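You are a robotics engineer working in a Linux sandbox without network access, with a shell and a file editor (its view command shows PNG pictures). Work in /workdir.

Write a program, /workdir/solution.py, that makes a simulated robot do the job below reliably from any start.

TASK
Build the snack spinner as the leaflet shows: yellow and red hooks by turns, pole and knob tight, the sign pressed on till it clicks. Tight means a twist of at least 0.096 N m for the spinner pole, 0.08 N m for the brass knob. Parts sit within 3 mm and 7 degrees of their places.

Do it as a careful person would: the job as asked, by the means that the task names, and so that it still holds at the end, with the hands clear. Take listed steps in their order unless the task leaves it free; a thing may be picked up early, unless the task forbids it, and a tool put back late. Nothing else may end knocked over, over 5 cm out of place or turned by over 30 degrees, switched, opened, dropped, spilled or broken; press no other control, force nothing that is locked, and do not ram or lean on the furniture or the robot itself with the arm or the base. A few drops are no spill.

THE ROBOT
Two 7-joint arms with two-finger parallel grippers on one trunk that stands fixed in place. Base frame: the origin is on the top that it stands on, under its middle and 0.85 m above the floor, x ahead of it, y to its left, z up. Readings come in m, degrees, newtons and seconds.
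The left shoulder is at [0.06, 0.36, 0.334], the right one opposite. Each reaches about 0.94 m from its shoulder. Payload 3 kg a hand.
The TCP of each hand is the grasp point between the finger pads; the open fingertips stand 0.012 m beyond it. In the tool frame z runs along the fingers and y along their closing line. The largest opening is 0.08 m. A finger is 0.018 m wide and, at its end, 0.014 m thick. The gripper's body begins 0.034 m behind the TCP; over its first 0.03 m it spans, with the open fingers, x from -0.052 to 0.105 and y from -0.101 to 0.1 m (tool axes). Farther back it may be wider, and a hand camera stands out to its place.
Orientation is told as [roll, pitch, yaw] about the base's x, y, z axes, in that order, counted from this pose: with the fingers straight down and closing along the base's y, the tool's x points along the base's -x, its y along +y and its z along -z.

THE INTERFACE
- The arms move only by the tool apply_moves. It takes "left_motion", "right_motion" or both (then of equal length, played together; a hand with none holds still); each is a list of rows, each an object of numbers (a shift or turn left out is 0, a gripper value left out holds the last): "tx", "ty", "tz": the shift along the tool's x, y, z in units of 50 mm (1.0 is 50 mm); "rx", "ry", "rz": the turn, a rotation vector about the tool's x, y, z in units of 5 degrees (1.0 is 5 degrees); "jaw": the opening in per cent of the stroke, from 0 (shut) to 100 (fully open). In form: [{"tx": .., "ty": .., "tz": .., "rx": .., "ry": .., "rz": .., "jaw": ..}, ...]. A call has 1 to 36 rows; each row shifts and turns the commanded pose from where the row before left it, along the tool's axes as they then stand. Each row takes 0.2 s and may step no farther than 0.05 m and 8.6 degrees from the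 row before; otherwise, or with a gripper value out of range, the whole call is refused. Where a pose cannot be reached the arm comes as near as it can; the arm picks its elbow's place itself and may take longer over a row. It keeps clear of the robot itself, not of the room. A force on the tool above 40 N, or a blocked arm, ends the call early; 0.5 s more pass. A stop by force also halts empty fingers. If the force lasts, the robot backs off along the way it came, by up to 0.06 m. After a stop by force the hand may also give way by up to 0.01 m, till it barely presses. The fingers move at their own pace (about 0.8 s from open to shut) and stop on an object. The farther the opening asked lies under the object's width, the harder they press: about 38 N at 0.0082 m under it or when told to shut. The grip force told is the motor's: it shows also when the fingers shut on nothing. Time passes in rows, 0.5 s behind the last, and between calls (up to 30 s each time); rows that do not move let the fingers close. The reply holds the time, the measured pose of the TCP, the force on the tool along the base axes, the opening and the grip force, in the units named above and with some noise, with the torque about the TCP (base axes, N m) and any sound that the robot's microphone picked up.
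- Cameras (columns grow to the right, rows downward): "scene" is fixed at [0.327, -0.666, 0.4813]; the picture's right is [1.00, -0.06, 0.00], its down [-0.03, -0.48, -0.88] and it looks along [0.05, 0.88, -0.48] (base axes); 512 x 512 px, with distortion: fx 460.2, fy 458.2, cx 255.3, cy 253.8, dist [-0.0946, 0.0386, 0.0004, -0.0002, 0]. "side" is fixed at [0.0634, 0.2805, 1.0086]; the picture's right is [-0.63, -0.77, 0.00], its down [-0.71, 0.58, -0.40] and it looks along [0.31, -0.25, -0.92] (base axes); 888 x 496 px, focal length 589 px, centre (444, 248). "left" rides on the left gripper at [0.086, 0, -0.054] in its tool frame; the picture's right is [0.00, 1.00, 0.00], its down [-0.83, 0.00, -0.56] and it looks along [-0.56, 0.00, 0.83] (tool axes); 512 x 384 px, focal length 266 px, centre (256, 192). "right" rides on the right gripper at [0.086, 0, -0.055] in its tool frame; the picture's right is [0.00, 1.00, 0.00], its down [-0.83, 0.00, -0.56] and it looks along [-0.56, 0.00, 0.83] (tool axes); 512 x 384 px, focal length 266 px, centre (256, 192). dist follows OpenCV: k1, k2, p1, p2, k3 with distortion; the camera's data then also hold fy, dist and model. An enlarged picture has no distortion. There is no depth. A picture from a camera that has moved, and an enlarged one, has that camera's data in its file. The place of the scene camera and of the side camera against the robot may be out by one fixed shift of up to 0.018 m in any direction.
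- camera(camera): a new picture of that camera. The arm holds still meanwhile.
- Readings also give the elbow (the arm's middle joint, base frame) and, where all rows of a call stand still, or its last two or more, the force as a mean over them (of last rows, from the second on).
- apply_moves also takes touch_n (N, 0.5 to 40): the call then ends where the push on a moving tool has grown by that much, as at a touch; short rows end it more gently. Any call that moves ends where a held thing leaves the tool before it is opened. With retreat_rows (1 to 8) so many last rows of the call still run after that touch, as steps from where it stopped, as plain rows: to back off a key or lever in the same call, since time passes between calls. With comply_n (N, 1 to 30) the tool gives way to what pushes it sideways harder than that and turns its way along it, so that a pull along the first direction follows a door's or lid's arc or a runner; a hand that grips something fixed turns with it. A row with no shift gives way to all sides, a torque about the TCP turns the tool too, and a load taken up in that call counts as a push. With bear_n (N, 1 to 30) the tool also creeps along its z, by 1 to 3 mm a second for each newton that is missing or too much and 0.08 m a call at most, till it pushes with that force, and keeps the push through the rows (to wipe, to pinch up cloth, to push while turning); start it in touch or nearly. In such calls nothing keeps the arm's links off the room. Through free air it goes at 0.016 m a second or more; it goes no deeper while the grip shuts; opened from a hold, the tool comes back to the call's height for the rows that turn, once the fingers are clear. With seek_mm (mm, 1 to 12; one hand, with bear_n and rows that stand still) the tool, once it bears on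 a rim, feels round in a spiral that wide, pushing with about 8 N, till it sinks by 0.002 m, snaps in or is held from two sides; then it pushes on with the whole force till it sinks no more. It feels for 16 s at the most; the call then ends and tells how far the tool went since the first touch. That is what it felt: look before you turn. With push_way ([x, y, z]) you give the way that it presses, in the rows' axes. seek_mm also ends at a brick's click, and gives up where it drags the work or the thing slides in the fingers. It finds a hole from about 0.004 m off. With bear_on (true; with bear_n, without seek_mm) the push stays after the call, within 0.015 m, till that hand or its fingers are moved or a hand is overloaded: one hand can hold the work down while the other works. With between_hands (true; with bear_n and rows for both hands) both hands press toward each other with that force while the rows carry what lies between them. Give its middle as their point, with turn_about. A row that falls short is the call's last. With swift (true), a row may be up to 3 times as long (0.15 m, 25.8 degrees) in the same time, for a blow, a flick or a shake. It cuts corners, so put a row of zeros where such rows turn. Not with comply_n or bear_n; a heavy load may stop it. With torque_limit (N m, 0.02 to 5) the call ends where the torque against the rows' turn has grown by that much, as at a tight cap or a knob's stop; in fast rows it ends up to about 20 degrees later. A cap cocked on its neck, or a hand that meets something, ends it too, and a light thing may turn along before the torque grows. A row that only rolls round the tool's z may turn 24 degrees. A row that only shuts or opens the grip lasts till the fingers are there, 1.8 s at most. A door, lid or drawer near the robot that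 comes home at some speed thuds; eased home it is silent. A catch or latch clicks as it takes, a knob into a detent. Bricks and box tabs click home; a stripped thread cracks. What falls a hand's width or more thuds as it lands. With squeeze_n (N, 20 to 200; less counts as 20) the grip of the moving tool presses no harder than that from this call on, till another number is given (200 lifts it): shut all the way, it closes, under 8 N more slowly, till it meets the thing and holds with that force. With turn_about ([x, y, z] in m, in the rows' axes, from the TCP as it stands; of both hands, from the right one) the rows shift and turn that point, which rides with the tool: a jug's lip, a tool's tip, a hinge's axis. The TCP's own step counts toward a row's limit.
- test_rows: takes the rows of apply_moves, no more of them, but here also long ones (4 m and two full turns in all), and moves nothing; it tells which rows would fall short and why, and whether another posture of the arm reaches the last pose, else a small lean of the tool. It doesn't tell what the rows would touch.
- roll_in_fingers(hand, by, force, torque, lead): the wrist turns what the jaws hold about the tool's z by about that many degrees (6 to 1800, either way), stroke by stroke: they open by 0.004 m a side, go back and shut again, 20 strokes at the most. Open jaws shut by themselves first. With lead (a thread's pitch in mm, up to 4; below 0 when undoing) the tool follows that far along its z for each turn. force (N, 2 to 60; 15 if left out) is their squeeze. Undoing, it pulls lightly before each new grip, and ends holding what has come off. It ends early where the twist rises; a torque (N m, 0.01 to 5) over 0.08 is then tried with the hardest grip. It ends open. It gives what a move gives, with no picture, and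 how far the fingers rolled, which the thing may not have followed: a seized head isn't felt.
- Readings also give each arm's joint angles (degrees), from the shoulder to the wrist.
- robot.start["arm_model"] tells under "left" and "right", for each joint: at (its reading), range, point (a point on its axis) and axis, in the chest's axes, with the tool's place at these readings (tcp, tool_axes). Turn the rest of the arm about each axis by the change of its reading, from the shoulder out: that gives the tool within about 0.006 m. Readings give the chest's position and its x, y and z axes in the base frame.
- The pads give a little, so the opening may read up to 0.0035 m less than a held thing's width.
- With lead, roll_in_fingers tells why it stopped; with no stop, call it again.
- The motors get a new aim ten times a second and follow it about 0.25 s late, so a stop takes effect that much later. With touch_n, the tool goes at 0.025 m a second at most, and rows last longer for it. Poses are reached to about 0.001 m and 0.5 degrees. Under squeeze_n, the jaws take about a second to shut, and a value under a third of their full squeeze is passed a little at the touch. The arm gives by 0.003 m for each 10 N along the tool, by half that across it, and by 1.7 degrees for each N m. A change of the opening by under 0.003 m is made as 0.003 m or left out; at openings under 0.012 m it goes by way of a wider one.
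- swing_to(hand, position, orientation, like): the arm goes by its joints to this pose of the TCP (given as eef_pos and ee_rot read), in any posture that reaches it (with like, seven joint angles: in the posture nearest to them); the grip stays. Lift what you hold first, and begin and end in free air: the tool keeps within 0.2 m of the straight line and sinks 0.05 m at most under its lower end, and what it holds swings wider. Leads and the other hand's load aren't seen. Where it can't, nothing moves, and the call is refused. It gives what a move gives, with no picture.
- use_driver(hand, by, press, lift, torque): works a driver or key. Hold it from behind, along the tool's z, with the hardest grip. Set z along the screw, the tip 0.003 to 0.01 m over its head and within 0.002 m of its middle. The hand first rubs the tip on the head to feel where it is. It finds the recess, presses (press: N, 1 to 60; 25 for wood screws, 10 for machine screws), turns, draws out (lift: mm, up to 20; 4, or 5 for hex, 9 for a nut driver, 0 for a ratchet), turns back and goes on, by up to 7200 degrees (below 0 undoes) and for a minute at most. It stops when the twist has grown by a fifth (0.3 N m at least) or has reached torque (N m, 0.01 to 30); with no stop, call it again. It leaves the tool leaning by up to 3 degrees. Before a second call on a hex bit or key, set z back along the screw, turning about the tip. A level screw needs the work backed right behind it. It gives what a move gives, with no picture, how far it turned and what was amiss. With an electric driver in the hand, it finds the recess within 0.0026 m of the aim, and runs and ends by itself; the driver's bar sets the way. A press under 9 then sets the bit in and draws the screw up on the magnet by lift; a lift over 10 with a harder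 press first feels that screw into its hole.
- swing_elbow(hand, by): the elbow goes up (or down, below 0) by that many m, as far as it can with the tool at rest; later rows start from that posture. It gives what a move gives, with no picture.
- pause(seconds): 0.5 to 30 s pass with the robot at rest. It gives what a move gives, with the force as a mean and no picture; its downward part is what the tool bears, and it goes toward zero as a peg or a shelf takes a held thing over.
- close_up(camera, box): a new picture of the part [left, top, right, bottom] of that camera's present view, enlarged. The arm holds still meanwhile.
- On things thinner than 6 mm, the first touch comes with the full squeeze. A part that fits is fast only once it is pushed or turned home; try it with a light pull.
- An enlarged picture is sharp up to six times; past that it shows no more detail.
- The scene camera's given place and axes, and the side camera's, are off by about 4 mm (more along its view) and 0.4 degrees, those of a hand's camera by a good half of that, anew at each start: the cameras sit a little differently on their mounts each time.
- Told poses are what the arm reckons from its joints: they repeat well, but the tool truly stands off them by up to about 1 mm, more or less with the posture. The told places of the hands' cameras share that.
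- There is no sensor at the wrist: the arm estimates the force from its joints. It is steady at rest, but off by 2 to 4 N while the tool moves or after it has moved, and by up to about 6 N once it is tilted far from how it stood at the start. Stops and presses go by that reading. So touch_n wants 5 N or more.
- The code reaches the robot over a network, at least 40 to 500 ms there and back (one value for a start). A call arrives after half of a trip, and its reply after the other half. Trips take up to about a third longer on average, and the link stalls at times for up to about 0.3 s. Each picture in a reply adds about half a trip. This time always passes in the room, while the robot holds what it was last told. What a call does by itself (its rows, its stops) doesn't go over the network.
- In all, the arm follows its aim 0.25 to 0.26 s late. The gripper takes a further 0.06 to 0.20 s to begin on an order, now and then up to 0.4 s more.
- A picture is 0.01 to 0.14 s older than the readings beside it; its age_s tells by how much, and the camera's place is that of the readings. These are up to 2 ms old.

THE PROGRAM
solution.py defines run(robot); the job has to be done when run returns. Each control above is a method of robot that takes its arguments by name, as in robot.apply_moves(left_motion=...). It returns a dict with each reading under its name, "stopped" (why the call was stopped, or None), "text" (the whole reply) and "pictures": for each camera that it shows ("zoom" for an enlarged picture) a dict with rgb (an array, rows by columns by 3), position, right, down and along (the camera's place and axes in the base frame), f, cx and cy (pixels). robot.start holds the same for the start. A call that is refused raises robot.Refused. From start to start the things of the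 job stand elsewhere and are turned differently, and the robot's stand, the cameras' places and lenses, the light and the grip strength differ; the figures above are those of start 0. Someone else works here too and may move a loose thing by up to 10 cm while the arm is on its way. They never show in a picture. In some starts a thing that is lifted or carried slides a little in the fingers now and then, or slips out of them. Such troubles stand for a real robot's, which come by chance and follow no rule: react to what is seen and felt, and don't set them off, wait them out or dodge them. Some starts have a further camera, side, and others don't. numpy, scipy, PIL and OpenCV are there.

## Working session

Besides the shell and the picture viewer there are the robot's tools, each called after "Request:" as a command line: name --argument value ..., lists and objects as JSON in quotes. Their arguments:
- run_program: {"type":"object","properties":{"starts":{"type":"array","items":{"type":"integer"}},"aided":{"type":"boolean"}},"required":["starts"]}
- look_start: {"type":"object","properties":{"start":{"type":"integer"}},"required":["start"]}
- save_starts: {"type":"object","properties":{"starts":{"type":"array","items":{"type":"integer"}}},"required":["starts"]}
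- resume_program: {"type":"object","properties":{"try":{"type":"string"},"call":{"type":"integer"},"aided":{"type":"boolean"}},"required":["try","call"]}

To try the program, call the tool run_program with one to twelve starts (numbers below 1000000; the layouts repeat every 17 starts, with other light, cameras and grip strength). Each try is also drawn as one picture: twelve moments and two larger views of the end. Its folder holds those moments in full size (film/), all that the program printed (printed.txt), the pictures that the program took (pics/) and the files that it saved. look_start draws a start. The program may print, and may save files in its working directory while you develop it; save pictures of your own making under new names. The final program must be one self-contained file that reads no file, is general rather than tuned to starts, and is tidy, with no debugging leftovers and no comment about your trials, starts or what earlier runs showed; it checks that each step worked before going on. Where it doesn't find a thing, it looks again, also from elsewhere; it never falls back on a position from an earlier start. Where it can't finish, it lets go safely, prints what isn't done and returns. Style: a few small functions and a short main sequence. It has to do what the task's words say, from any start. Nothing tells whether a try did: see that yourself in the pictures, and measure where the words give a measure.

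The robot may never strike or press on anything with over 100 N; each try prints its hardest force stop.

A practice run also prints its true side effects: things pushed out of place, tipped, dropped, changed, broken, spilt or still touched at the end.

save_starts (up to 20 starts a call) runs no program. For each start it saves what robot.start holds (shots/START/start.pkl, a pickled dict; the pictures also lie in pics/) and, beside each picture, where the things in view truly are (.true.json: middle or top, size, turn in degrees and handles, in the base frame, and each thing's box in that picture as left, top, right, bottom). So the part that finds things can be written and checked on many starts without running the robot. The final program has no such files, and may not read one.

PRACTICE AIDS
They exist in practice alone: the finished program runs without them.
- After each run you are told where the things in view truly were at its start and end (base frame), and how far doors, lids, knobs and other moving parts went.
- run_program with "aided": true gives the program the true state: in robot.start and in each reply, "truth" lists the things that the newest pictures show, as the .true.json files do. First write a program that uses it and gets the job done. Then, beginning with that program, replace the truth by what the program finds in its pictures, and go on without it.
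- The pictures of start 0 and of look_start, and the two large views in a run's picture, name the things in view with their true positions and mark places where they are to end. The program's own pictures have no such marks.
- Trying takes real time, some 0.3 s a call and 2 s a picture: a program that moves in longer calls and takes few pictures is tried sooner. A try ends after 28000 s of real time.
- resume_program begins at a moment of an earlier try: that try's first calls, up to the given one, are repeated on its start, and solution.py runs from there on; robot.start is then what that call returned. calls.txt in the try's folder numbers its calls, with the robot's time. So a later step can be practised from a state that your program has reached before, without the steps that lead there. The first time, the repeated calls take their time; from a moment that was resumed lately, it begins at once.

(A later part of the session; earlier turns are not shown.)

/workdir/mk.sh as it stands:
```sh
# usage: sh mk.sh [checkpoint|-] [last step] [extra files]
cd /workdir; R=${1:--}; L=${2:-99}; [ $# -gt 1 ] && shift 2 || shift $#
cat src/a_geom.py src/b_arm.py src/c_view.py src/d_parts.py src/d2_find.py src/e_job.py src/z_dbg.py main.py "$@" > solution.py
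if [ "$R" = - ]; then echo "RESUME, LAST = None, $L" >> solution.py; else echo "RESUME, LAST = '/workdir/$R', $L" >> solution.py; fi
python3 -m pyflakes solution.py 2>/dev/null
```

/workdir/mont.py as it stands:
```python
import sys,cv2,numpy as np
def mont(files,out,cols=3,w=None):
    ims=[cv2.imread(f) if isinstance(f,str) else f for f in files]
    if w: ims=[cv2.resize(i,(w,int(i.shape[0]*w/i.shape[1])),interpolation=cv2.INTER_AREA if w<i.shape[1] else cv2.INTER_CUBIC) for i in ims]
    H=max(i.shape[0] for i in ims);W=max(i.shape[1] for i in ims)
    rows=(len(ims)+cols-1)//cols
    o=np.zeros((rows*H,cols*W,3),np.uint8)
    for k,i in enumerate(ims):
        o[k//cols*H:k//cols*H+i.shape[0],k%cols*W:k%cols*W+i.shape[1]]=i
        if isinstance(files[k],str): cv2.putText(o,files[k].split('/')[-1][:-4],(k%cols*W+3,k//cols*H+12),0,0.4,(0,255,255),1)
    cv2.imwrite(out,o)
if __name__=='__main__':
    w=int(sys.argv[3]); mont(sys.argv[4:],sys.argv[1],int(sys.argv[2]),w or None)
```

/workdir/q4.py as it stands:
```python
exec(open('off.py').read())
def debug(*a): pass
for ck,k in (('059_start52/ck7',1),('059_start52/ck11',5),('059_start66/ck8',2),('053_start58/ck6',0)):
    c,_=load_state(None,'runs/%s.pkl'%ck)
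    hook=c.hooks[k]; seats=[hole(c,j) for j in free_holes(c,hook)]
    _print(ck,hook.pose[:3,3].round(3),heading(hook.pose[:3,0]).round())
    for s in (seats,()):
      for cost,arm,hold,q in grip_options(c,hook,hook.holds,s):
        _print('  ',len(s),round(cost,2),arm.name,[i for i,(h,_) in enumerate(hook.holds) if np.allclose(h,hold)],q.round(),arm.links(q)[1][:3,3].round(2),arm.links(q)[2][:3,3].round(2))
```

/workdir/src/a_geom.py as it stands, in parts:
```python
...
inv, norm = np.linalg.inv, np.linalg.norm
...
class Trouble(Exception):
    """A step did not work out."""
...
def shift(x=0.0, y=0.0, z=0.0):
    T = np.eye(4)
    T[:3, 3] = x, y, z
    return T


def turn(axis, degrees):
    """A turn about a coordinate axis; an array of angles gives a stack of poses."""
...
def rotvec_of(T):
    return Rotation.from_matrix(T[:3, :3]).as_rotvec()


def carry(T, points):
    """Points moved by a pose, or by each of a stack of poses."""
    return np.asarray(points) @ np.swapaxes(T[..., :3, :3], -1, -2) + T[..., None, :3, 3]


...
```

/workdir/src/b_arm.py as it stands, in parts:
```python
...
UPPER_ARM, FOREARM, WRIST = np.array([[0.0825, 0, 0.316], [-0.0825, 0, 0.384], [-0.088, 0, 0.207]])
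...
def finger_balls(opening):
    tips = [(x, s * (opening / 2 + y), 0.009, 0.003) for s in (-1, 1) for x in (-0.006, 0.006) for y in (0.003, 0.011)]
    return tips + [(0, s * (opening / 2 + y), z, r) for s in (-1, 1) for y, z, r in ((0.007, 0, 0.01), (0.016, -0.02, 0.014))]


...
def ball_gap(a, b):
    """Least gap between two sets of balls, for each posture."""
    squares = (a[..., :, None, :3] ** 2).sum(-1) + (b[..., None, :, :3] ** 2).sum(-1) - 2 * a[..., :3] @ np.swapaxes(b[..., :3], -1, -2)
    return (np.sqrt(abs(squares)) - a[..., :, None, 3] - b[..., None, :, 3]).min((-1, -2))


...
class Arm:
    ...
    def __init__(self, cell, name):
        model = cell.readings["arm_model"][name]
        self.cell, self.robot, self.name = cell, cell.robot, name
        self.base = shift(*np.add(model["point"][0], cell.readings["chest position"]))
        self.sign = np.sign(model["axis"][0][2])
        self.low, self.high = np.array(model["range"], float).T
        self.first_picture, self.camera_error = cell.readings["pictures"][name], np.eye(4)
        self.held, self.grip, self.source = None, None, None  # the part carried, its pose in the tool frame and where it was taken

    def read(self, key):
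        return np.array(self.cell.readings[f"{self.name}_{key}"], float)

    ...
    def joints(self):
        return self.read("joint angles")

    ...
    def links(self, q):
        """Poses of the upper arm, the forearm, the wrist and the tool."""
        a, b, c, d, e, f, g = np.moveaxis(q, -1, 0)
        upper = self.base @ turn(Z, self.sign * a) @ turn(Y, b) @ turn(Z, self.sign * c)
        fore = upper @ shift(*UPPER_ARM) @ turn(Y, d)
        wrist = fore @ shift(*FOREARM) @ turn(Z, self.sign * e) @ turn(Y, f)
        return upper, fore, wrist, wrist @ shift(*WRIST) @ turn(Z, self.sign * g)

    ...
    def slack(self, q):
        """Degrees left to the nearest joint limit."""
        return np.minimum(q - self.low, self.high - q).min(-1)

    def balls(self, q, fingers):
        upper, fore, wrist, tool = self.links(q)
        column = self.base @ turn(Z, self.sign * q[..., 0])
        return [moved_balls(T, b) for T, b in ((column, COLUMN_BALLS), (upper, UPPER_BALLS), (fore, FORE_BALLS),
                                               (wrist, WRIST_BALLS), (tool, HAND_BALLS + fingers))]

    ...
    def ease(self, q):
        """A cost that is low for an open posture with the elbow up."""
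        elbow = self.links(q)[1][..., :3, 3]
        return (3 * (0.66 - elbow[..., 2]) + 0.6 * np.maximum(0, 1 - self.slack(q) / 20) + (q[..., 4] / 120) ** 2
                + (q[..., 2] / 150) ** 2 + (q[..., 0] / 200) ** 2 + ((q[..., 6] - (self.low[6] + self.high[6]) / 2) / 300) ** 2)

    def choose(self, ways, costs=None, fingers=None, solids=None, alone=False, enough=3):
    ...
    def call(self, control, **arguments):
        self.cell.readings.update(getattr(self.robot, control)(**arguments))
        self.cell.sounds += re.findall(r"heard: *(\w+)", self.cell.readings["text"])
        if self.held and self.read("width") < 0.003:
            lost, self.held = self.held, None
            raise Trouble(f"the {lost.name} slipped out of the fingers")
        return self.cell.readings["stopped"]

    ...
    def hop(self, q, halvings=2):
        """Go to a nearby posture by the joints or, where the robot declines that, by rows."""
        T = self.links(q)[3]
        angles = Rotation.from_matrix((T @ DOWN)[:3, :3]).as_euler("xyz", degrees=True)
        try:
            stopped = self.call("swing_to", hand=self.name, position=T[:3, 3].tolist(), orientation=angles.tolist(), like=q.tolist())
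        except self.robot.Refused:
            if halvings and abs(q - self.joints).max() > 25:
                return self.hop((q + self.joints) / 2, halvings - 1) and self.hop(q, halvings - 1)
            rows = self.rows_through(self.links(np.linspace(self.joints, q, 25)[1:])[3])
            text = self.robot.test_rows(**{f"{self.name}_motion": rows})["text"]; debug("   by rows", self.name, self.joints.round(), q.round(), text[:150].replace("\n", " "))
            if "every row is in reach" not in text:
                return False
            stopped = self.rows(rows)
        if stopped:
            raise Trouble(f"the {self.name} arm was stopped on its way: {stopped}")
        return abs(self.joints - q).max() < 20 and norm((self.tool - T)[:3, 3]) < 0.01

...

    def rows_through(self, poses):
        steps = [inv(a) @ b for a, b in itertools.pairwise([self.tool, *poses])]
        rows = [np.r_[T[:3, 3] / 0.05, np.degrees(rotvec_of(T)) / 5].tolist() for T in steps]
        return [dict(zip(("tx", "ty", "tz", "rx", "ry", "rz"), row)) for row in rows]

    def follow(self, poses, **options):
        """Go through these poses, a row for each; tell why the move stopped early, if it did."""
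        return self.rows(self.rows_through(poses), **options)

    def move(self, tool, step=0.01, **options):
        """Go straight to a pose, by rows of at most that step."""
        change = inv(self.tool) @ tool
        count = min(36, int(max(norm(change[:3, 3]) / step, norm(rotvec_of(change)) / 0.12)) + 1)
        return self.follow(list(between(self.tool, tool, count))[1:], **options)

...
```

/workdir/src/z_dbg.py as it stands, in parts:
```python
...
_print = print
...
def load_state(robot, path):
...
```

```bash
cd /workdir && grep -v "REFUSED\|test every\|again" runs/062_start52/log.txt | cut -c1-260 | head -70; grep -c REFUSED runs/062_start52/log.txt
```

```text
   by rows right [  9. -42.   1. 119.  -0.  80. -23.] [  0. -60.   0. 125.   0.  85. -45.] every row is in reach
option 3.38 [  3.   9.  -4. 162. 123. -17. -33.]
  swung True [  4.2   8.4  -4.3 162.6 121.8 -17.  -32.1]
  down None [ 44.5  18.  -39.3 165.2 113.1  -4.6 -15.2] [ 0.48  1.14 -0.95] [-2.3 -2.  -2.1]
  up None [  9.8   6.9  -9.7 163.  123.1 -16.9 -33.1]
option 3.55 [  58.   30.  -91.  164. -116.  -19.   -1.]
   by rows left [ 48.  15. -75. 157. -96.  -2.  -9.] [  58.   30.  -91.  164. -116.  -19.   -1.] every row is in reach
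  swung True [  58.1   29.8  -90.6  163.7 -116.2  -18.7   -0.6]
  down None [  41.4   18.9  -73.   162.  -125.7   -6.2    7.9] [ 0.28 -0.56 -0.75] [-1.1  0.  -0.5]
  up None [  58.7   23.8  -89.2  160.6 -134.   -15.    18.7]
option 3.56 [-76.  16.  57. 154. 142. -22. -73.]
  swung True [-76.5  16.3  57.6 154.  140.4 -21.9 -71.4]
  down None [-63.7  17.1  46.5 156.1 131.1 -16.4 -60. ] [0.16 0.1  0.06] [ 0.3 -1.5 -0.1]
  up None [-80.5  14.6  61.3 154.6 142.5 -21.3 -73.8]
option 4.17 [-73.  15.  53. 153. 145. -21. 103.]
  swung True [-68.9  14.2  48.2 152.6 148.5 -20.6  99.4]
  down None [-56.8  16.   38.  154.3 140.1 -15.3 109.9] [-0.14 -0.4  -0.14] [ 0.3 -0.5  0.4]
  up None [-73.   12.3  51.4 153.2 151.3 -20.   95.4]
option 4.44 [  74.   48.  -91.  167. -107.  -20.    7.]
   by rows left [ 74.  30. -86. 158. -91.  -7.  -1.] [  74.   48.  -91.  167. -107.  -20.    7.] every row is in reach
  swung True [  72.8   42.3  -88.6  163.6 -120.8  -15.2   21. ]
   TEXT apply_moves [  69.9   38.5  -85.3  164.1 -118.9   -9.9   19.6] stops so far: 1 stopped in row 3 (left hand): the arm was blocked (arm near the robot's body); the commanded pose is now the measured one [-1.9, -2.6, -2.2]
  down stopped in row 3 (left hand): the arm was blocked (arm near the robot's body); the commanded pose is now the measured one [  69.9   38.5  -85.3  164.1 -118.9   -9.9   19.6] [ 0.58  0.81 11.48] [-1.9 -2.6 -2.2]
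   TEXT apply_moves [  69.7   38.3  -85.1  164.2 -118.8   -9.6   19.5] stops so far: 2 stopped in row 2 (left hand): the arm was blocked (arm near the robot's body); the commanded pose is now the measured one [-0.4, -1.6, -2.8]
  up None [  77.5   45.4  -94.1  164.2 -121.7  -18.9   21.4]
option 5.56 [  76.   39.  -94.  169.   74.   56. -177.]
  swung True [  76.5   37.8  -95.1  169.2   73.    55.2 -176.3]
  down None [  68.2   34.3  -84.5  168.4   80.1   49.5 -181.8] [ 0.42 -1.03 -0.37] [ 0.7 -1.1  0.6]
  up None [  79.6   37.9  -98.2  170.3   73.3   54.6 -176.9]
option 2.51 [-48.  -4.  21. 168.  35.  27.  31.]
  swung True [-44.4  -3.9  17.7 168.3  34.9  26.6  31.4]
  down None [-43.7   2.5  18.  167.4  37.9  20.6  28.4] [ 0.3  -0.43  0.56] [ 0.5 -1.5 -0.3]
  up None [-43.8  -5.8  17.3 168.9  34.5  27.2  31.9]
option 2.91 [ 34. -11. -69. 170. -78.  23. -49.]
   by rows left [ 26. -17. -52. 164. -63.  33. -46.] [ 34. -11. -69. 170. -78.  23. -49.] every row is in reach
   TEXT apply_moves [ 16.9  -7.4 -50.  169.9 -72.5  19.7 -51.1] stops so far: 3 stopped in row 23 (left hand): the arm was blocked (arm near the robot's body); the commanded pose is now the measured one [-0.2, -0.6, -3.7]
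  trouble the left arm was stopped on its way: stopped in row 23 (left hand): the arm was blocked (arm near the robot's body); the commanded pose is now the measured one [ 16.9  -7.4 -50.  169.9 -72.5  19.7 -51.1]
option 3.57 [-66.  19.  49. 147. 143. -25. -73.]
  swung True [-66.4  19.5  49.9 147.1 142.1 -24.5 -71.8]
  down None [-58.   22.4  42.5 147.4 135.5 -21.8 -64.2] [-0.02  0.3  -0.12] [ 0.3 -1.4 -0.4]
  up None [-68.6  18.8  52.1 147.2 143.  -25.3 -72.9]
option 3.73 [  51.   31.  -78.  153. -129.  -21. -161.]
  swung True [  51.1   30.4  -78.4  153.4 -129.   -20.6 -161.5]
  down None [  42.1   29.3  -69.   153.4 -125.2  -16.  -164.3] [0.17 0.24 0.47] [-0.3 -2.  -1.8]
  up None [  52.8   30.9  -80.   153.1 -130.3  -21.8 -159.5]
option 3.99 [ -11.   -4.  -17.  169.   30.   25. -145.]
  swung True [  -9.9   -4.5  -18.3  169.2   29.9   24.7 -145.1]
  down None [  -7.9    2.7  -17.3  166.9   41.4   22.2 -154.5] [-0.5   0.37  0.36] [ 0.2 -1.4 -0.7]
  up None [ -10.1   -5.9  -18.5  169.4   26.7   25.3 -142.3]
option 4.14 [  68.   46.  -82.  155. -126.  -20.   31.]
  swung True [  68.3   46.8  -82.8  155.2 -124.5  -20.4   28.7]
  down None [  63.3   45.5  -76.1  154.8 -121.1  -15.7   27.4] [0.55 0.61 0.2 ] [-0.4 -1.4 -3.2]
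  up None [  69.5   47.1  -84.4  155.5 -124.3  -21.2   28.4]
18
```

```bash
cd /workdir && cat > q6.py <<'E'
exec(open('off.py').read())
c,_=load_state(None,'runs/059_start52/ck7.pkl'); a=c.arms[1]
bad=[[74,38,-88.4,162.3,-102.8,-12,6.8],[69.9,38.5,-85.3,164.1,-118.9,-9.9,19.6],[16.9,-7.4,-50,169.9,-72.5,19.7,-51.1]]
import re
ok=[np.array(m.split(),float) for f in ('061','062') for l in open(f'runs/{f}_start52/log.txt') if re.match(r'  (swung True|down None|up None)',l) for m in re.findall(r'\[(.*?)\]',l)[:1]]
ok+=[np.array(q,float) for q in ([6,-4,-16,170,-57,19,-49],[55,-10,-68,169,-68,26,-41],[31,-6,-62,168,-67,20,-49],[93,15,-86,168,0,11,-89])]
def feats(q):
    q=np.array(q,float); up,fo,wr,to=a.links(q)
    l5=fo@shift(*FOREARM)@turn(Z,a.sign*q[4])
    pts={'w':wr[:3,3],'w+':carry(l5,[(0,0.08,0)])[0],'w-':carry(l5,[(0,-0.08,0)])[0],'f+':carry(l5,[(0,0.08,-0.12)])[0],'f-':carry(l5,[(0,-0.08,-0.12)])[0],
     'j7':carry(wr,[(-0.088,0,-0.03)])[0],'cam':carry(to,[(0.095,0,-0.07)])[0],'h+':carry(to,[(0,0.1,-0.07)])[0],'h-':carry(to,[(0,-0.1,-0.07)])[0]}
    col,upb,fore,wrb,hand=a.balls(q,finger_balls(0.02))
    s=' '.join('%s %3.0f/%3.0f'%(k,1000*norm((p-a.base[:3,3])[:2]),1000*p[2]) for k,p in pts.items())
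    return s+' | %3.0f %3.0f %3.0f'%(1000*ball_gap(hand,col),1000*ball_gap(wrb,col),1000*ball_gap(fore,col)),min(ball_gap(hand,col),ball_gap(wrb,col),ball_gap(fore,col))
for q in bad: _print('BAD',np.round(q),feats(q)[0])
for q in sorted(ok,key=lambda q:feats(q)[1])[:16]: _print('ok ',np.round(q),feats(q)[0])
E
python3 q6.py
```

```text
BAD [  74.   38.  -88.  162. -103.  -12.    7.] w 278/310 w+ 352/316 w- 208/303 f+ 328/407 f- 170/394 j7 256/294 cam 312/192 h+ 382/162 h- 192/134 |  76  40  35
BAD [  70.   38.  -85.  164. -119.  -10.   20.] w 266/296 w+ 333/284 w- 208/309 f+ 319/376 f- 171/401 j7 222/280 cam 279/184 h+ 335/137 h- 151/134 |  44  34  26
BAD [ 17.  -7. -50. 170. -72.  20. -51.] w 234/306 w+ 309/323 w- 163/289 f+ 279/438 f- 131/404 j7 277/320 cam 333/185 h+ 386/160 h- 200/159 |  94  20  13
ok  [  80.   38.  -98.  170.   73.   54. -176.] w 232/316 w+ 165/313 w- 306/319 f+ 128/405 f- 286/411 j7 286/323 cam 323/138 h+ 352/163 h- 187/160 |  78  -2  -7
ok  [  80.   38.  -98.  170.   73.   55. -177.] w 233/316 w+ 165/313 w- 307/318 f+ 128/404 f- 287/410 j7 286/323 cam 324/137 h+ 352/163 h- 188/159 |  79  -1  -6
ok  [  77.   38.  -95.  169.   73.   55. -176.] w 238/310 w+ 170/309 w- 312/312 f+ 135/401 f- 293/403 j7 291/317 cam 325/131 h+ 355/155 h- 189/155 |  80   3  -1
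ok  [  76.   38.  -95.  169.   73.   55. -176.] w 239/311 w+ 171/310 w- 312/312 f+ 135/401 f- 294/404 j7 292/317 cam 325/130 h+ 355/155 h- 189/156 |  80   4  -1
ok  [  68.   34.  -84.  168.   80.   50. -182.] w 239/285 w+ 167/284 w- 316/286 f+ 144/382 f- 303/385 j7 285/292 cam 323/106 h+ 352/133 h- 187/128 |  77   6   4
ok  [  68.   34.  -84.  168.   80.   49. -182.] w 240/285 w+ 168/284 w- 316/286 f+ 144/382 f- 304/385 j7 286/292 cam 323/106 h+ 353/132 h- 187/128 |  78   7   4
ok  [ 93.  15. -86. 168.   0.  11. -89.] w 243/289 w+ 258/309 w- 251/268 f+ 227/423 f- 239/382 j7 330/317 cam 357/181 h+ 433/156 h- 235/156 | 132  46   5
ok  [ 55. -10. -68. 169. -68.  26. -41.] w 239/305 w+ 312/319 w- 172/291 f+ 284/433 f- 138/406 j7 290/316 cam 315/180 h+ 391/155 h- 192/155 |  89  13   6
ok  [ 31.  -6. -62. 168. -67.  20. -49.] w 245/304 w+ 317/320 w- 177/288 f+ 288/435 f- 145/403 j7 294/319 cam 337/181 h+ 401/159 h- 207/156 | 103  23  14
ok  [  78.   45.  -94.  164. -122.  -19.   21.] w 268/326 w+ 334/312 w- 211/339 f+ 314/392 f- 165/419 j7 222/310 cam 279/214 h+ 335/167 h- 151/164 |  36  25  25
ok  [  58.   30.  -91.  164. -116.  -19.   -1.] w 270/310 w+ 339/310 w- 208/310 f+ 315/410 f- 167/409 j7 232/316 cam 297/179 h+ 340/155 h- 161/155 |  47  35  28
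ok  [  73.   42.  -89.  164. -121.  -15.   21.] w 270/308 w+ 336/294 w- 213/322 f+ 319/379 f- 172/408 j7 224/293 cam 280/196 h+ 335/148 h- 151/148 |  43  32  28
ok  [  59.   24.  -89.  161. -134.  -15.   19.] w 288/315 w+ 346/310 w- 243/320 f+ 318/414 f- 195/424 j7 227/322 cam 295/186 h+ 338/163 h- 160/158 |  41  30  44
ok  [  59.   24.  -90.  161. -132.  -16.   16.] w 287/316 w+ 346/311 w- 241/320 f+ 318/414 f- 193/424 j7 228/322 cam 296/186 h+ 339/163 h- 161/159 |  42  31  43
ok  [  57.   30.  -90.  163. -118.  -19.    1.] w 274/310 w+ 343/309 w- 213/310 f+ 319/408 f- 171/410 j7 234/316 cam 297/179 h+ 341/154 h- 162/155 |  49  38  31
ok  [  41.   19.  -73.  162. -126.   -6.    8.] w 276/285 w+ 341/284 w- 222/286 f+ 321/395 f- 189/398 j7 227/290 cam 296/155 h+ 339/132 h- 160/128 |  53  45  40
```

```bash
cd /workdir && python3 - <<'E'
p='/workdir/src/b_arm.py'; s=open(p).read()
a=s.index('            rows = self.rows_through(self.links'); b=s.index('        if stopped:\n            raise Trouble(f"the {self.name} arm was stopped on its way')
s=s[:a]+'''            debug("   by rows", self.name, self.joints.round(), q.round())
            stopped = self.follow(self.links(np.linspace(self.joints, q, 25)[1:])[3])
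'''+s[b:]
a=s.index('    def rows_through('); b=s.index('    def move(self, tool')
s=s[:a]+'''    def follow(self, poses, **options):
        """Go through these poses, a row for each; tell why the move stopped early, if it did."""
        steps = [inv(a) @ b for a, b in itertools.pairwise([self.tool, *poses])]
        rows = [np.r_[T[:3, 3] / 0.05, np.degrees(rotvec_of(T)) / 5].tolist() for T in steps]
        return self.rows([dict(zip(("tx", "ty", "tz", "rx", "ry", "rz"), row)) for row in rows], **options)

'''+s[b:]
s=s.replace('''the part carried, its pose in the tool frame and where it was taken
''','''the part carried, its pose in the tool frame and where it was taken
        self.shunned = []  # postures in which the arm got blocked
''')
s=s.replace('''        return (3 * (0.66 - elbow[..., 2]) + 0.6 * np.maximum(0, 1 - self.slack(q) / 20) + (q[..., 4] / 120) ** 2
                + (q[..., 2] / 150) ** 2 + (q[..., 0] / 200) ** 2 + ((q[..., 6] - (self.low[6] + self.high[6]) / 2) / 300) ** 2)
''','''        twisted = (((q - (self.low + self.high) / 2) * [1 / 200, 0, 1 / 150, 0, 1 / 120, 0, 1 / 300]) ** 2).sum(-1)
        shunned = sum(3 * np.exp(-(norm(q - blocked, axis=-1) / 50) ** 2) for blocked in self.shunned)
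        return 3 * (0.66 - elbow[..., 2]) + 0.6 * np.maximum(0, 1 - self.slack(q) / 20) + twisted + shunned
''')
s=s.replace('''        if self.held and self.read("width") < 0.003:
''','''        if "blocked" in str(self.cell.readings["stopped"]):
            self.shunned.append(self.joints); debug("   blocked", self.name, self.joints)
        if self.held and self.read("width") < 0.003:
''')
open(p,'w').write(s)
E
python3 q4.py | head -8; cat rep.py; sh mk.sh
```

```text
059_start52/ck7 [0.282 0.504 0.022] -89.0
   2 4.4 left [1] [  58.   30.  -91.  164. -116.  -19.   -1.] [0.21 0.27 0.61] [0.28 0.52 0.31]
   2 4.48 left [7] [  3.   9.  -4. 162. 123. -17. -33.] [0.19 0.36 0.63] [0.33 0.36 0.27]
   2 5.11 left [3] [  74.   48.  -91.  167. -107.  -20.    7.] [0.2  0.16 0.55] [0.29 0.46 0.31]
   2 6.59 left [0] [-73.  15.  53. 153. 145. -21. 103.] [0.16 0.46 0.63] [0.37 0.47 0.29]
   2 6.6 left [9] [  72.   41.  -87.  162. -126.  -15. -153.] [0.2  0.18 0.57] [0.32 0.45 0.31]
   0 3.34 left [7] [  3.   9.  -4. 162. 123. -17. -33.] [0.19 0.36 0.63] [0.33 0.36 0.27]
   0 3.5 left [1] [  58.   30.  -91.  164. -116.  -19.   -1.] [0.21 0.27 0.61] [0.28 0.52 0.31]
import sys,glob,re
for d in sorted(glob.glob(f'/workdir/runs/{sys.argv[1]}_*'),key=lambda s:int(s.split('start')[1])):
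    try: L=open(d+'/log.txt').read().split('\n')
    except: print(d,'no log'); continue
    print('==',d.split('/')[-1],'layout',int(d.split('start')[1])%17)
    step=-1
    for l in L:
        if l.startswith('== check'): step=l.split()[2]
        m=re.match(r'  held (.*?) ([\d.]+) (?:[\d./]+ )?\[(.*?)\] \[(.*?)\]',l)
        if m:
            a=[float(x) for x in m[3].split()]; b=[float(x) for x in m[4].split()]
            if max(map(abs,a))>2 or max(map(abs,b))>2 or float(m[2])<0.3: print(' ',step,l)
        m=re.match(r'  locate (.*?) \[(.*?)\] \[',l)
        if m and max(map(float,m[2].split()))<0.35: print(' ',step,l)
        if l.startswith('!!') or l.startswith('  twists') or 'bear' in l and 'snap' in l: print(' ',step,l[:200])
        if l.startswith('hub') and not l.endswith(' 0'): print(' ',step,'turn',l.split(']')[-1])
```

Request:
run_program --starts '[72,69,83,75,73,70]'

```text
start 72: the program ran to its end; ended at 1453 s after 1096 calls; force stops 0; side effects: none; picture: runs/063_start72/film.png
truly, at the start (base frame, m): spinner foot middle [0.362, 0.116, 0.018], turned -107.0 degrees; bearing ring middle [0.221, -0.169, 0.014], turned -156.0 degrees; spinner hub middle [0.203, -0.088, 0.017], turned 90.0 degrees; yellow hook middle [0.256, 0.337, 0.023], turned -78.0 degrees; yellow hook middle [0.295, 0.345, 0.023], turned -78.0 degrees; red hook middle [0.334, 0.354, 0.023], turned -78.0 degrees; red hook middle [0.373, 0.362, 0.023], turned -78.0 degrees; yellow hook middle [0.413, 0.371, 0.023], turned -78.0 degrees; red hook middle [0.452, 0.379, 0.023], turned -78.0 degrees; spinner pole middle [0.375, -0.185, 0.106], turned -90.0 degrees; brass knob middle [0.289, -0.17, 0.023], turned 116.0 degrees; snack sign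 middle [0.435, -0.14, 0.042], turned -90.0 degrees; spinner leaflet middle [0.626, 0.098, 0.133], turned -90.0 degrees; hook board middle [0.355, 0.354, 0.011], turned -78.0 degrees; bean packet middle [0.18, 0.59, 0.06], turned -90.0 degrees; right curtain middle [0.176, 0.723, 0.359], slid to 0.6446 (shut 0.0, open 0.806)
truly, at the end (base frame, m): spinner foot middle [0.363, 0.116, 0.018], turned -108.0 degrees; bearing ring middle [0.363, 0.115, 0.176], turned -175.0 degrees; spinner hub middle [0.363, 0.115, 0.191], turned -58.0 degrees; yellow hook middle [0.401, 0.056, 0.202], turned -58.0 degrees; yellow hook middle [0.293, 0.113, 0.202], turned -178.0 degrees; red hook middle [0.433, 0.118, 0.202], turned 2.0 degrees; red hook middle [0.331, 0.053, 0.202], turned -118.0 degrees; yellow hook middle [0.396, 0.178, 0.202], turned 62.0 degrees; red hook middle [0.326, 0.175, 0.202], turned 122.0 degrees; spinner pole middle [0.363, 0.116, 0.118], turned -46.0 degrees; brass knob middle [0.363, 0.116, 0.224], turned -111.0 degrees; snack sign middle [0.363, 0.116, 0.266], turned 3.0 degrees; crown cap middle [0.392, -0.351, 0.273], turned -76.0 degrees; crown cap middle [0.49, -0.343, 0.273], turned -52.0 degrees; crown cap middle [0.513, -0.463, 0.273], turned -112.0 degrees
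truly, parts that move: right curtain slides from 0 (shut) to 806 (open) mm: 644.6 at the start, 644.6 to 644.6 on the way, 644.6 at the end; ring pull turns from 0 (shut) to 85 (open) degrees: -0 at the start, -0 to -0 on the way, -0 at the end
DONE

start 69: the program ran to its end; ended at 1717 s after 1053 calls; force stops 0; side effects: none; picture: runs/063_start69/film.png
truly, at the start (base frame, m): spinner foot middle [0.318, 0.19, 0.018], turned -133.0 degrees; bearing ring middle [0.436, -0.129, 0.004], turned 89.0 degrees; spinner hub middle [0.354, -0.007, 0.021], turned -93.0 degrees; yellow hook middle [0.242, 0.452, 0.023], turned -89.0 degrees; yellow hook middle [0.282, 0.452, 0.023], turned -89.0 degrees; red hook middle [0.322, 0.453, 0.023], turned -89.0 degrees; red hook middle [0.362, 0.453, 0.023], turned -89.0 degrees; yellow hook middle [0.402, 0.454, 0.023], turned -89.0 degrees; red hook middle [0.442, 0.454, 0.023], turned -89.0 degrees; spinner pole middle [0.381, -0.078, 0.106], turned -93.0 degrees; brass knob middle [0.292, -0.096, 0.023], turned -43.0 degrees; snack sign middle [0.443, -0.036, 0.042], turned -93.0 degrees; hook board middle [0.342, 0.449, 0.011], turned -89.0 degrees; spinner leaflet middle [0.638, 0.128, 0.133], turned -90.0 degrees; crown cap middle [0.49, -0.243, 0.273], turned -52.0 degrees; bean packet middle [0.18, 0.69, 0.06], turned -90.0 degrees
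truly, at the end (base frame, m): spinner foot middle [0.318, 0.19, 0.018], turned -133.0 degrees; bearing ring middle [0.317, 0.19, 0.176], turned -36.0 degrees; spinner hub middle [0.318, 0.189, 0.191], turned -60.0 degrees; yellow hook middle [0.283, 0.128, 0.202], turned -120.0 degrees; yellow hook middle [0.282, 0.25, 0.202], turned 120.0 degrees; red hook middle [0.247, 0.189, 0.202], turned -180.0 degrees; red hook middle [0.353, 0.128, 0.202], turned -60.0 degrees; yellow hook middle [0.388, 0.189, 0.202], turned 0.0 degrees; red hook middle [0.353, 0.25, 0.202], turned 60.0 degrees; spinner pole middle [0.318, 0.19, 0.118], turned -60.0 degrees; brass knob middle [0.318, 0.19, 0.224], turned -19.0 degrees; snack sign middle [0.318, 0.19, 0.266], turned -60.0 degrees; crown cap middle [0.421, -0.385, 0.273], turned -98.0 degrees; crown cap middle [0.392, -0.251, 0.273], turned -76.0 degrees; crown cap middle [0.513, -0.363, 0.273], turned -112.0 degrees; crown cap middle [0.49, -0.243, 0.273], turned -52.0 degrees
truly, parts that move: ring pull turns from 0 (shut) to 85 (open) degrees: -0 at the start, -0 to -0 on the way, -0 at the end; right curtain slides from 0 (shut) to 806 (open) mm: 644.6 at the start, 644.6 to 644.6 on the way, 644.6 at the end
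yellow hook: the left hand was stopped: stopped in row 2 (left hand): the arm was blocked (arm near the robot's body); the commanded pose is now the measured one
red hook: the left arm was stopped on its way: stopped in row 23 (left hand): the arm was blocked (arm near the robot's body); the commanded pose is now the measured one
red hook: the left arm was stopped on its way: stopped in row 5 (left hand): the arm was blocked (arm near the robot's body); the commanded pose is now the measured one
DONE

start 83: the program ran to its end; ended at 1359 s after 974 calls; force stops 0; side effects: none; picture: runs/063_start83/film.png
truly, at the start (base frame, m): spinner foot middle [0.301, 0.13, 0.018], turned -178.0 degrees; bearing ring middle [0.464, -0.165, 0.01], turned -122.0 degrees; spinner hub middle [0.357, -0.055, 0.017], turned -41.0 degrees; yellow hook middle [0.258, 0.363, 0.023], turned -92.0 degrees; yellow hook middle [0.298, 0.361, 0.023], turned -92.0 degrees; red hook middle [0.338, 0.36, 0.023], turned -92.0 degrees; red hook middle [0.378, 0.359, 0.023], turned -92.0 degrees; yellow hook middle [0.418, 0.357, 0.023], turned -92.0 degrees; red hook middle [0.458, 0.356, 0.023], turned -92.0 degrees; spinner pole middle [0.361, -0.192, 0.106], turned -93.0 degrees; brass knob middle [0.163, -0.01, 0.013], turned -44.0 degrees; snack sign middle [0.424, -0.15, 0.042], turned -93.0 degrees; spinner leaflet middle [0.627, 0.13, 0.133], turned -86.0 degrees; right curtain middle [0.176, 0.723, 0.359], slid to 0.6446 (shut 0.0, open 0.806); bean packet middle [0.18, 0.59, 0.06], turned -90.0 degrees; hook board middle [0.358, 0.355, 0.011], turned -92.0 degrees
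truly, at the end (base frame, m): spinner foot middle [0.301, 0.13, 0.018], turned -178.0 degrees; bearing ring middle [0.302, 0.13, 0.176], turned 27.0 degrees; spinner hub middle [0.302, 0.13, 0.191], turned 43.0 degrees; yellow hook middle [0.25, 0.082, 0.202], turned -137.0 degrees; yellow hook middle [0.286, 0.198, 0.202], turned 103.0 degrees; red hook middle [0.353, 0.178, 0.202], turned 43.0 degrees; red hook middle [0.318, 0.061, 0.202], turned -77.0 degrees; yellow hook middle [0.369, 0.109, 0.202], turned -17.0 degrees; red hook middle [0.235, 0.151, 0.202], turned 163.0 degrees; spinner pole middle [0.301, 0.13, 0.118], turned 89.0 degrees; brass knob middle [0.301, 0.13, 0.224], turned 36.0 degrees; snack sign middle [0.301, 0.13, 0.266], turned 42.0 degrees; crown cap middle [0.392, -0.351, 0.273], turned -76.0 degrees; crown cap middle [0.421, -0.485, 0.273], turned -98.0 degrees; crown cap middle [0.49, -0.343, 0.273], turned -52.0 degrees; crown cap middle [0.513, -0.463, 0.273], turned -112.0 degrees
truly, parts that move: right curtain slides from 0 (shut) to 806 (open) mm: 644.6 at the start, 644.6 to 644.6 on the way, 644.6 at the end; ring pull turns from 0 (shut) to 85 (open) degrees: -0 at the start, -0 to -0 on the way, -0 at the end
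DONE

start 75: the program ran to its end; ended at 1691 s after 1370 calls; force stops 0; side effects: none; picture: runs/063_start75/film.png
truly, at the start (base frame, m): spinner foot middle [0.258, 0.218, 0.018], turned -128.0 degrees; bearing ring middle [0.42, 0.04, 0.004], turned -160.0 degrees; spinner hub middle [0.325, -0.119, 0.021], turned -16.0 degrees; yellow hook middle [0.263, 0.446, 0.023], turned -82.0 degrees; yellow hook middle [0.303, 0.451, 0.023], turned -82.0 degrees; red hook middle [0.342, 0.457, 0.023], turned -82.0 degrees; red hook middle [0.382, 0.462, 0.023], turned -82.0 degrees; yellow hook middle [0.422, 0.467, 0.023], turned -82.0 degrees; red hook middle [0.461, 0.472, 0.023], turned -82.0 degrees; spinner pole middle [0.387, -0.125, 0.106], turned -92.0 degrees; brass knob middle [0.259, -0.014, 0.023], turned 169.0 degrees; snack sign middle [0.449, -0.083, 0.042], turned -92.0 degrees; spinner leaflet middle [0.634, 0.208, 0.133], turned -88.0 degrees; hook board middle [0.363, 0.455, 0.011], turned -82.0 degrees; beer bottle middle [0.49, -0.243, 0.137], turned -52.0 degrees; pole board middle [0.359, -0.079, 0.011], turned -92.0 degrees
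truly, at the end (base frame, m): spinner foot middle [0.257, 0.217, 0.018], turned -129.0 degrees; bearing ring middle [0.257, 0.217, 0.176], turned -148.0 degrees; spinner hub middle [0.257, 0.217, 0.191], turned -22.0 degrees; yellow hook middle [0.263, 0.446, 0.023], turned -82.0 degrees; yellow hook middle [0.302, 0.451, 0.023], turned -82.0 degrees; red hook middle [0.342, 0.457, 0.023], turned -82.0 degrees; red hook middle [0.382, 0.462, 0.023], turned -82.0 degrees; yellow hook middle [0.42, 0.473, 0.027], turned -82.0 degrees; red hook middle [0.461, 0.472, 0.023], turned -82.0 degrees; spinner pole middle [0.257, 0.217, 0.118], turned -135.0 degrees; brass knob middle [0.257, 0.217, 0.224], turned -5.0 degrees; snack sign middle [0.448, -0.083, 0.042], turned -93.0 degrees; crown cap middle [0.421, -0.385, 0.273], turned -98.0 degrees; crown cap middle [0.392, -0.251, 0.273], turned -76.0 degrees; crown cap middle [0.513, -0.363, 0.273], turned -112.0 degrees; crown cap middle [0.49, -0.243, 0.273], turned -52.0 degrees
truly, parts that move: ring pull turns from 0 (shut) to 85 (open) degrees: -0 at the start, -0 to -0 on the way, -0 at the end; ring pull turns from 0 (shut) to 85 (open) degrees: -0 at the start, -0 to -0 on the way, -0 at the end; ring pull turns from 0 (shut) to 85 (open) degrees: -0 at the start, -0 to -0 on the way, -0 at the end
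hub: the right arm was stopped on its way: stopped (right hand): the held thing left the tool; the commanded pose is now the measured one
hub: the hub slipped out of the fingers
yellow hook: the yellow hook does not go on to the spinner
yellow hook: the yellow hook does not go on to the spinner
yellow hook: the yellow hook does not go on to the spinner
yellow hook: the yellow hook does not go on to the spinner
yellow hook: the yellow hook does not go on to the spinner
FAILED gave up at the yellow hook

start 73: the program ran to its end; ended at 1431 s after 1020 calls; force stops 0; side effects: none; picture: runs/063_start73/film.png
truly, at the start (base frame, m): spinner foot middle [0.273, 0.144, 0.018], turned 2.0 degrees; bearing ring middle [0.222, -0.131, 0.014], turned -147.0 degrees; spinner hub middle [0.326, -0.095, 0.019], turned 64.0 degrees; yellow hook middle [0.25, 0.355, 0.023], turned -90.0 degrees; yellow hook middle [0.29, 0.356, 0.023], turned -90.0 degrees; red hook middle [0.33, 0.356, 0.023], turned -90.0 degrees; red hook middle [0.37, 0.356, 0.023], turned -90.0 degrees; yellow hook middle [0.41, 0.356, 0.023], turned -90.0 degrees; red hook middle [0.45, 0.356, 0.023], turned -90.0 degrees; spinner pole middle [0.372, -0.218, 0.106], turned -85.0 degrees; brass knob middle [0.092, -0.206, 0.013], turned -12.0 degrees; snack sign middle [0.428, -0.168, 0.042], turned -85.0 degrees; spinner leaflet middle [0.628, 0.091, 0.133], turned -90.0 degrees; right curtain middle [0.176, 0.723, 0.359], slid to 0.6446 (shut 0.0, open 0.806); hook board middle [0.35, 0.352, 0.011], turned -90.0 degrees; crown cap middle [0.49, -0.343, 0.273], turned -52.0 degrees
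truly, at the end (base frame, m): spinner foot middle [0.273, 0.144, 0.018], turned 2.0 degrees; bearing ring middle [0.272, 0.144, 0.176], turned 130.0 degrees; spinner hub middle [0.273, 0.143, 0.191], turned 18.0 degrees; yellow hook middle [0.325, 0.097, 0.202], turned -42.0 degrees; yellow hook middle [0.287, 0.212, 0.202], turned 78.0 degrees; red hook middle [0.22, 0.19, 0.202], turned 138.0 degrees; red hook middle [0.258, 0.075, 0.202], turned -102.0 degrees; yellow hook middle [0.206, 0.121, 0.202], turned -162.0 degrees; red hook middle [0.339, 0.165, 0.202], turned 18.0 degrees; spinner pole middle [0.273, 0.144, 0.118], turned 96.0 degrees; brass knob middle [0.273, 0.144, 0.224], turned 51.0 degrees; snack sign middle [0.273, 0.144, 0.266], turned -42.0 degrees; crown cap middle [0.392, -0.351, 0.273], turned -76.0 degrees; crown cap middle [0.421, -0.485, 0.273], turned -98.0 degrees; crown cap middle [0.49, -0.343, 0.273], turned -52.0 degrees; crown cap middle [0.513, -0.463, 0.273], turned -112.0 degrees
truly, parts that move: right curtain slides from 0 (shut) to 806 (open) mm: 644.6 at the start, 644.6 to 644.6 on the way, 644.6 at the end; ring pull turns from 0 (shut) to 85 (open) degrees: -0 at the start, -0 to -0 on the way, -0 at the end
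DONE

start 70: the program ran to its end; ended at 1121 s after 791 calls; force stops 0; side effects: none; picture: runs/063_start70/film.png
truly, at the start (base frame, m): spinner foot middle [0.275, 0.154, 0.018], turned 177.0 degrees; bearing ring middle [0.293, -0.091, 0.009], turned 74.0 degrees; spinner hub middle [0.393, -0.091, 0.019], turned 65.0 degrees; yellow hook middle [0.245, 0.354, 0.023], turned -90.0 degrees; yellow hook middle [0.285, 0.354, 0.023], turned -90.0 degrees; red hook middle [0.325, 0.354, 0.023], turned -90.0 degrees; red hook middle [0.365, 0.354, 0.023], turned -90.0 degrees; yellow hook middle [0.405, 0.354, 0.023], turned -90.0 degrees; red hook middle [0.445, 0.354, 0.023], turned -90.0 degrees; spinner pole middle [0.401, -0.218, 0.106], turned -87.0 degrees; brass knob middle [0.307, -0.162, 0.023], turned 85.0 degrees; snack sign middle [0.459, -0.17, 0.042], turned -87.0 degrees; spinner leaflet middle [0.613, 0.164, 0.133], turned -88.0 degrees; hook board middle [0.345, 0.35, 0.011], turned -90.0 degrees; right curtain middle [0.176, 0.723, 0.359], slid to 0.6446 (shut 0.0, open 0.806); bean packet middle [0.18, 0.59, 0.06], turned -90.0 degrees
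truly, at the end (base frame, m): spinner foot middle [0.274, 0.154, 0.018], turned 177.0 degrees; bearing ring middle [0.274, 0.155, 0.176], turned -9.0 degrees; spinner hub middle [0.275, 0.155, 0.191], turned -118.0 degrees; yellow hook middle [0.242, 0.093, 0.202], turned -118.0 degrees; yellow hook middle [0.237, 0.214, 0.202], turned 122.0 degrees; red hook middle [0.354, 0.356, 0.023], turned -95.0 degrees; red hook middle [0.4, 0.353, 0.023], turned -89.0 degrees; yellow hook middle [0.345, 0.157, 0.202], turned 2.0 degrees; red hook middle [0.474, 0.346, 0.023], turned -95.0 degrees; spinner pole middle [0.274, 0.154, 0.118], turned 93.0 degrees; brass knob middle [0.274, 0.154, 0.224], turned -6.0 degrees; snack sign middle [0.459, -0.17, 0.042], turned -87.0 degrees; crown cap middle [0.392, -0.351, 0.273], turned -76.0 degrees; crown cap middle [0.49, -0.343, 0.273], turned -52.0 degrees; crown cap middle [0.513, -0.463, 0.273], turned -112.0 degrees
truly, parts that move: right curtain slides from 0 (shut) to 806 (open) mm: 644.6 at the start, 644.6 to 644.6 on the way, 644.6 at the end; ring pull turns from 0 (shut) to 85 (open) degrees: -0 at the start, -0 to -0 on the way, -0 at the end
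red hook: no hand can take the red hook
red hook: no hand can take the red hook
red hook: no hand can take the red hook
red hook: no hand can take the red hook
red hook: no hand can take the red hook
FAILED gave up at the red hook
```

```bash
cd /workdir && python3 rep.py 063 | cut -c1-170 | grep -v "held\|twists" | head -50; echo; sed -n '/== checkpoint 2 /,/== checkpoint 3/p' runs/063_start75/log.txt | cut -c1-220 | head -50; echo; sed -n '/== checkpoint 9 /,$p' runs/063_start70/log.txt | cut -c1-200 | head -24
```

```text
== 063_start69 layout 1
  7 !! yellow hook: the left hand was stopped: stopped in row 2 (left hand): the arm was blocked (arm near the robot's body); the commanded pose is now the measured one
  8 turn  -2
  10 !! red hook: the left arm was stopped on its way: stopped in row 23 (left hand): the arm was blocked (arm near the robot's body); the commanded pose is now the measu
  10 !! red hook: the left arm was stopped on its way: stopped in row 5 (left hand): the arm was blocked (arm near the robot's body); the commanded pose is now the measur
  11 turn  -2
  12   bear 25 t=1695 [317.3 190.5 287.4] F [-0.5 -1.7 24.1] w 6.0 g 41.2 | None | heard: snap stops so far: 3
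  13 !! DONE
== 063_start70 layout 2
  8 turn  2
  9 !! red hook: no hand can take the red hook
  9 !! red hook: no hand can take the red hook
  9 !! red hook: no hand can take the red hook
  9 !! red hook: no hand can take the red hook
  9 !! red hook: no hand can take the red hook
  9 !! FAILED gave up at the red hook
== 063_start72 layout 4
  12   bear 20 t=1434 [363.1 116.5 287.1] F [-2.4 -5.6 17.8] w 5.9 g 32.8 | None | heard: snap
  13 !! DONE
== 063_start73 layout 5
  8 turn  -2
  11 turn  -3
  12   bear 15 t=1414 [272.3 145.1 287.5] F [ 1.1 -1.9 13.7] w 6.0 g 31.2 | None | heard: snap
  13 !! DONE
== 063_start75 layout 7
  2 !! hub: the hub slipped out of the fingers
  6 !! yellow hook: the yellow hook does not go on to the spinner
  6 !! yellow hook: the yellow hook does not go on to the spinner
  6 !! yellow hook: the yellow hook does not go on to the spinner
  6 !! yellow hook: the yellow hook does not go on to the spinner
  6 !! yellow hook: the yellow hook does not go on to the spinner
  6 !! FAILED gave up at the yellow hook
== 063_start83 layout 15
  12   bear 15 t=1342 [302.2 130.9 287.6] F [ 2.5 -0.2 16.2] w 6.1 g 38.1 | None | heard: snap
  13 !! DONE

== checkpoint 2 call 228 t 343.7
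grip hub right 3.05 tilt 30.0 [ 28.   9.  22. 152. -50.  43. -25.] t 354.9
  locate hub [0.86 0.85] [ 324.52 -118.97   10.26] [-0.06 -0.4   0.26] [-0.   0.  -0.2]
  locate hub [0.86 0.86] [ 324.44 -119.05   10.39] [-0.13 -0.06  0.37] [-0.  0.  0.]
  shut t=367 [ 323.4 -117.5   29.2] F [ 0.8 -0.3  0.5] w 56.8 g 39.0 | None | 
  lift hub right 0.5 -1.8 -1.5 [-0.09 -0.08  0.01] [-0.09 -0.18 -0.02]
!! hub: the right arm was stopped on its way: stopped (right hand): the held thing left the tool; the commanded pose is now the measured one
!! hub: the hub slipped out of the fingers
  look hub [0.71] [360.  92.  11.   0.]
  look sign [0.83] [449. -82.  38.   0.]
  look brass knob [0.6] [258. -10.  20.  89.]
  look yellow hook [0.6  0.59 0.65] [419. 466.  22.   1.] [300. 450.  24.   1.] [261. 445.  22.   0.]
  look red hook [0.67 0.62 0.17 0.13 0.68] [458. 471.  22.   1.] [379. 460.  23.   1.] [340. 455.  22.   1.]
grip hub right 2.49 tilt 0.0 [ 43.  27.  12. 128. -12.  27. -25.] t 429.2
  locate hub [0.53 0.52] [360.58  91.89   0.52] [ 0.57 -0.13  0.52] [ 0.1 -0.   0.1]
  locate hub [0.51 0.5 ] [360.56  91.88   0.19] [-0.02 -0.34  0.16] [-0.1 -0.   0. ]
  shut t=441 [360.5  92.4  16.3] F [ 1.1 -0.8  2.5] w 56.6 g 39.0 | None | 
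  lift hub right 2.5 -0.6 -1.7 [ 0.15 -0.08 -0.11] [-0.03  0.04  0.01]
  at [ 39.  23.  41. 102. -17.  61. -49.] [ 0.   50.   75.52] [ 0.   50.   45.52] t 449.7
  held hub 0.53 0.53/0.56 [ 0.9   0.01 -0.11] [-0.1 -0.  -0. ]
  locate spinner [0.71] [258.22 217.87   0.91] [ 0.61 -0.37  0.01] [-0.  -0.1 -0. ]
  held hub 0.53 0.53/0.54 [-0.33 -0.23  0.13] [ 0.1  0.2 -0. ]
  locate spinner [0.72] [258.19 217.82   1.15] [-0.04 -0.05  0.24] [ 0. -0.  0.]
    0.3,-0.1,35.0(1) 0.3,-0.3,31.2(1) 0.3,-0.2,22.8(1) 0.1,-0.0,14.2(1) -0.0,-0.7,5.1(2) -0.0,-0.5,-0.6(1) -0.0,-0.4,-0.6(4) 0.1,-0.2,-0.7(8)
  down t=488 [258.  218.5 196.6] F [ 1.3 -1.6  4.8] w 56.6 g 38.9 | None | 
  locate spinner [0.68] [258.14 217.85   1.05] [-0.04  0.03 -0.1 ] [ 0.   0.1 -0. ]
  locate hub [0.53] [258.56 217.78 180.65] [-0.43 -0.29 -0.4 ] [-0.  -0.2 -0. ]
== checkpoint 3 call 321 t 491.6

== checkpoint 9 call 773 t 1080.5
hub [102.  101.7 101.4 101.1 100.8 100.5  99.  100.5 100.8 101.1 101.4 101.7 102. ] 0
!! red hook: no hand can take the red hook
hub [102.  101.7 101.4 101.1 100.8 100.5  99.  100.5 100.8 101.1 101.4 101.7 102. ] 0
!! red hook: no hand can take the red hook
hub [102.  101.7 101.4 101.1 100.8 100.5  99.  100.5 100.8 101.1 101.4 101.7 102. ] 0
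!! red hook: no hand can take the red hook
hub [102.  101.7 101.4 101.1 100.8 100.5  99.  100.5 100.8 101.1 101.4 101.7 102. ] 0
!! red hook: no hand can take the red hook
hub [102.  101.7 101.4 101.1 100.8 100.5  99.  100.5 100.8 101.1 101.4 101.7 102. ] 0
!! red hook: no hand can take the red hook
!! FAILED gave up at the red hook
```

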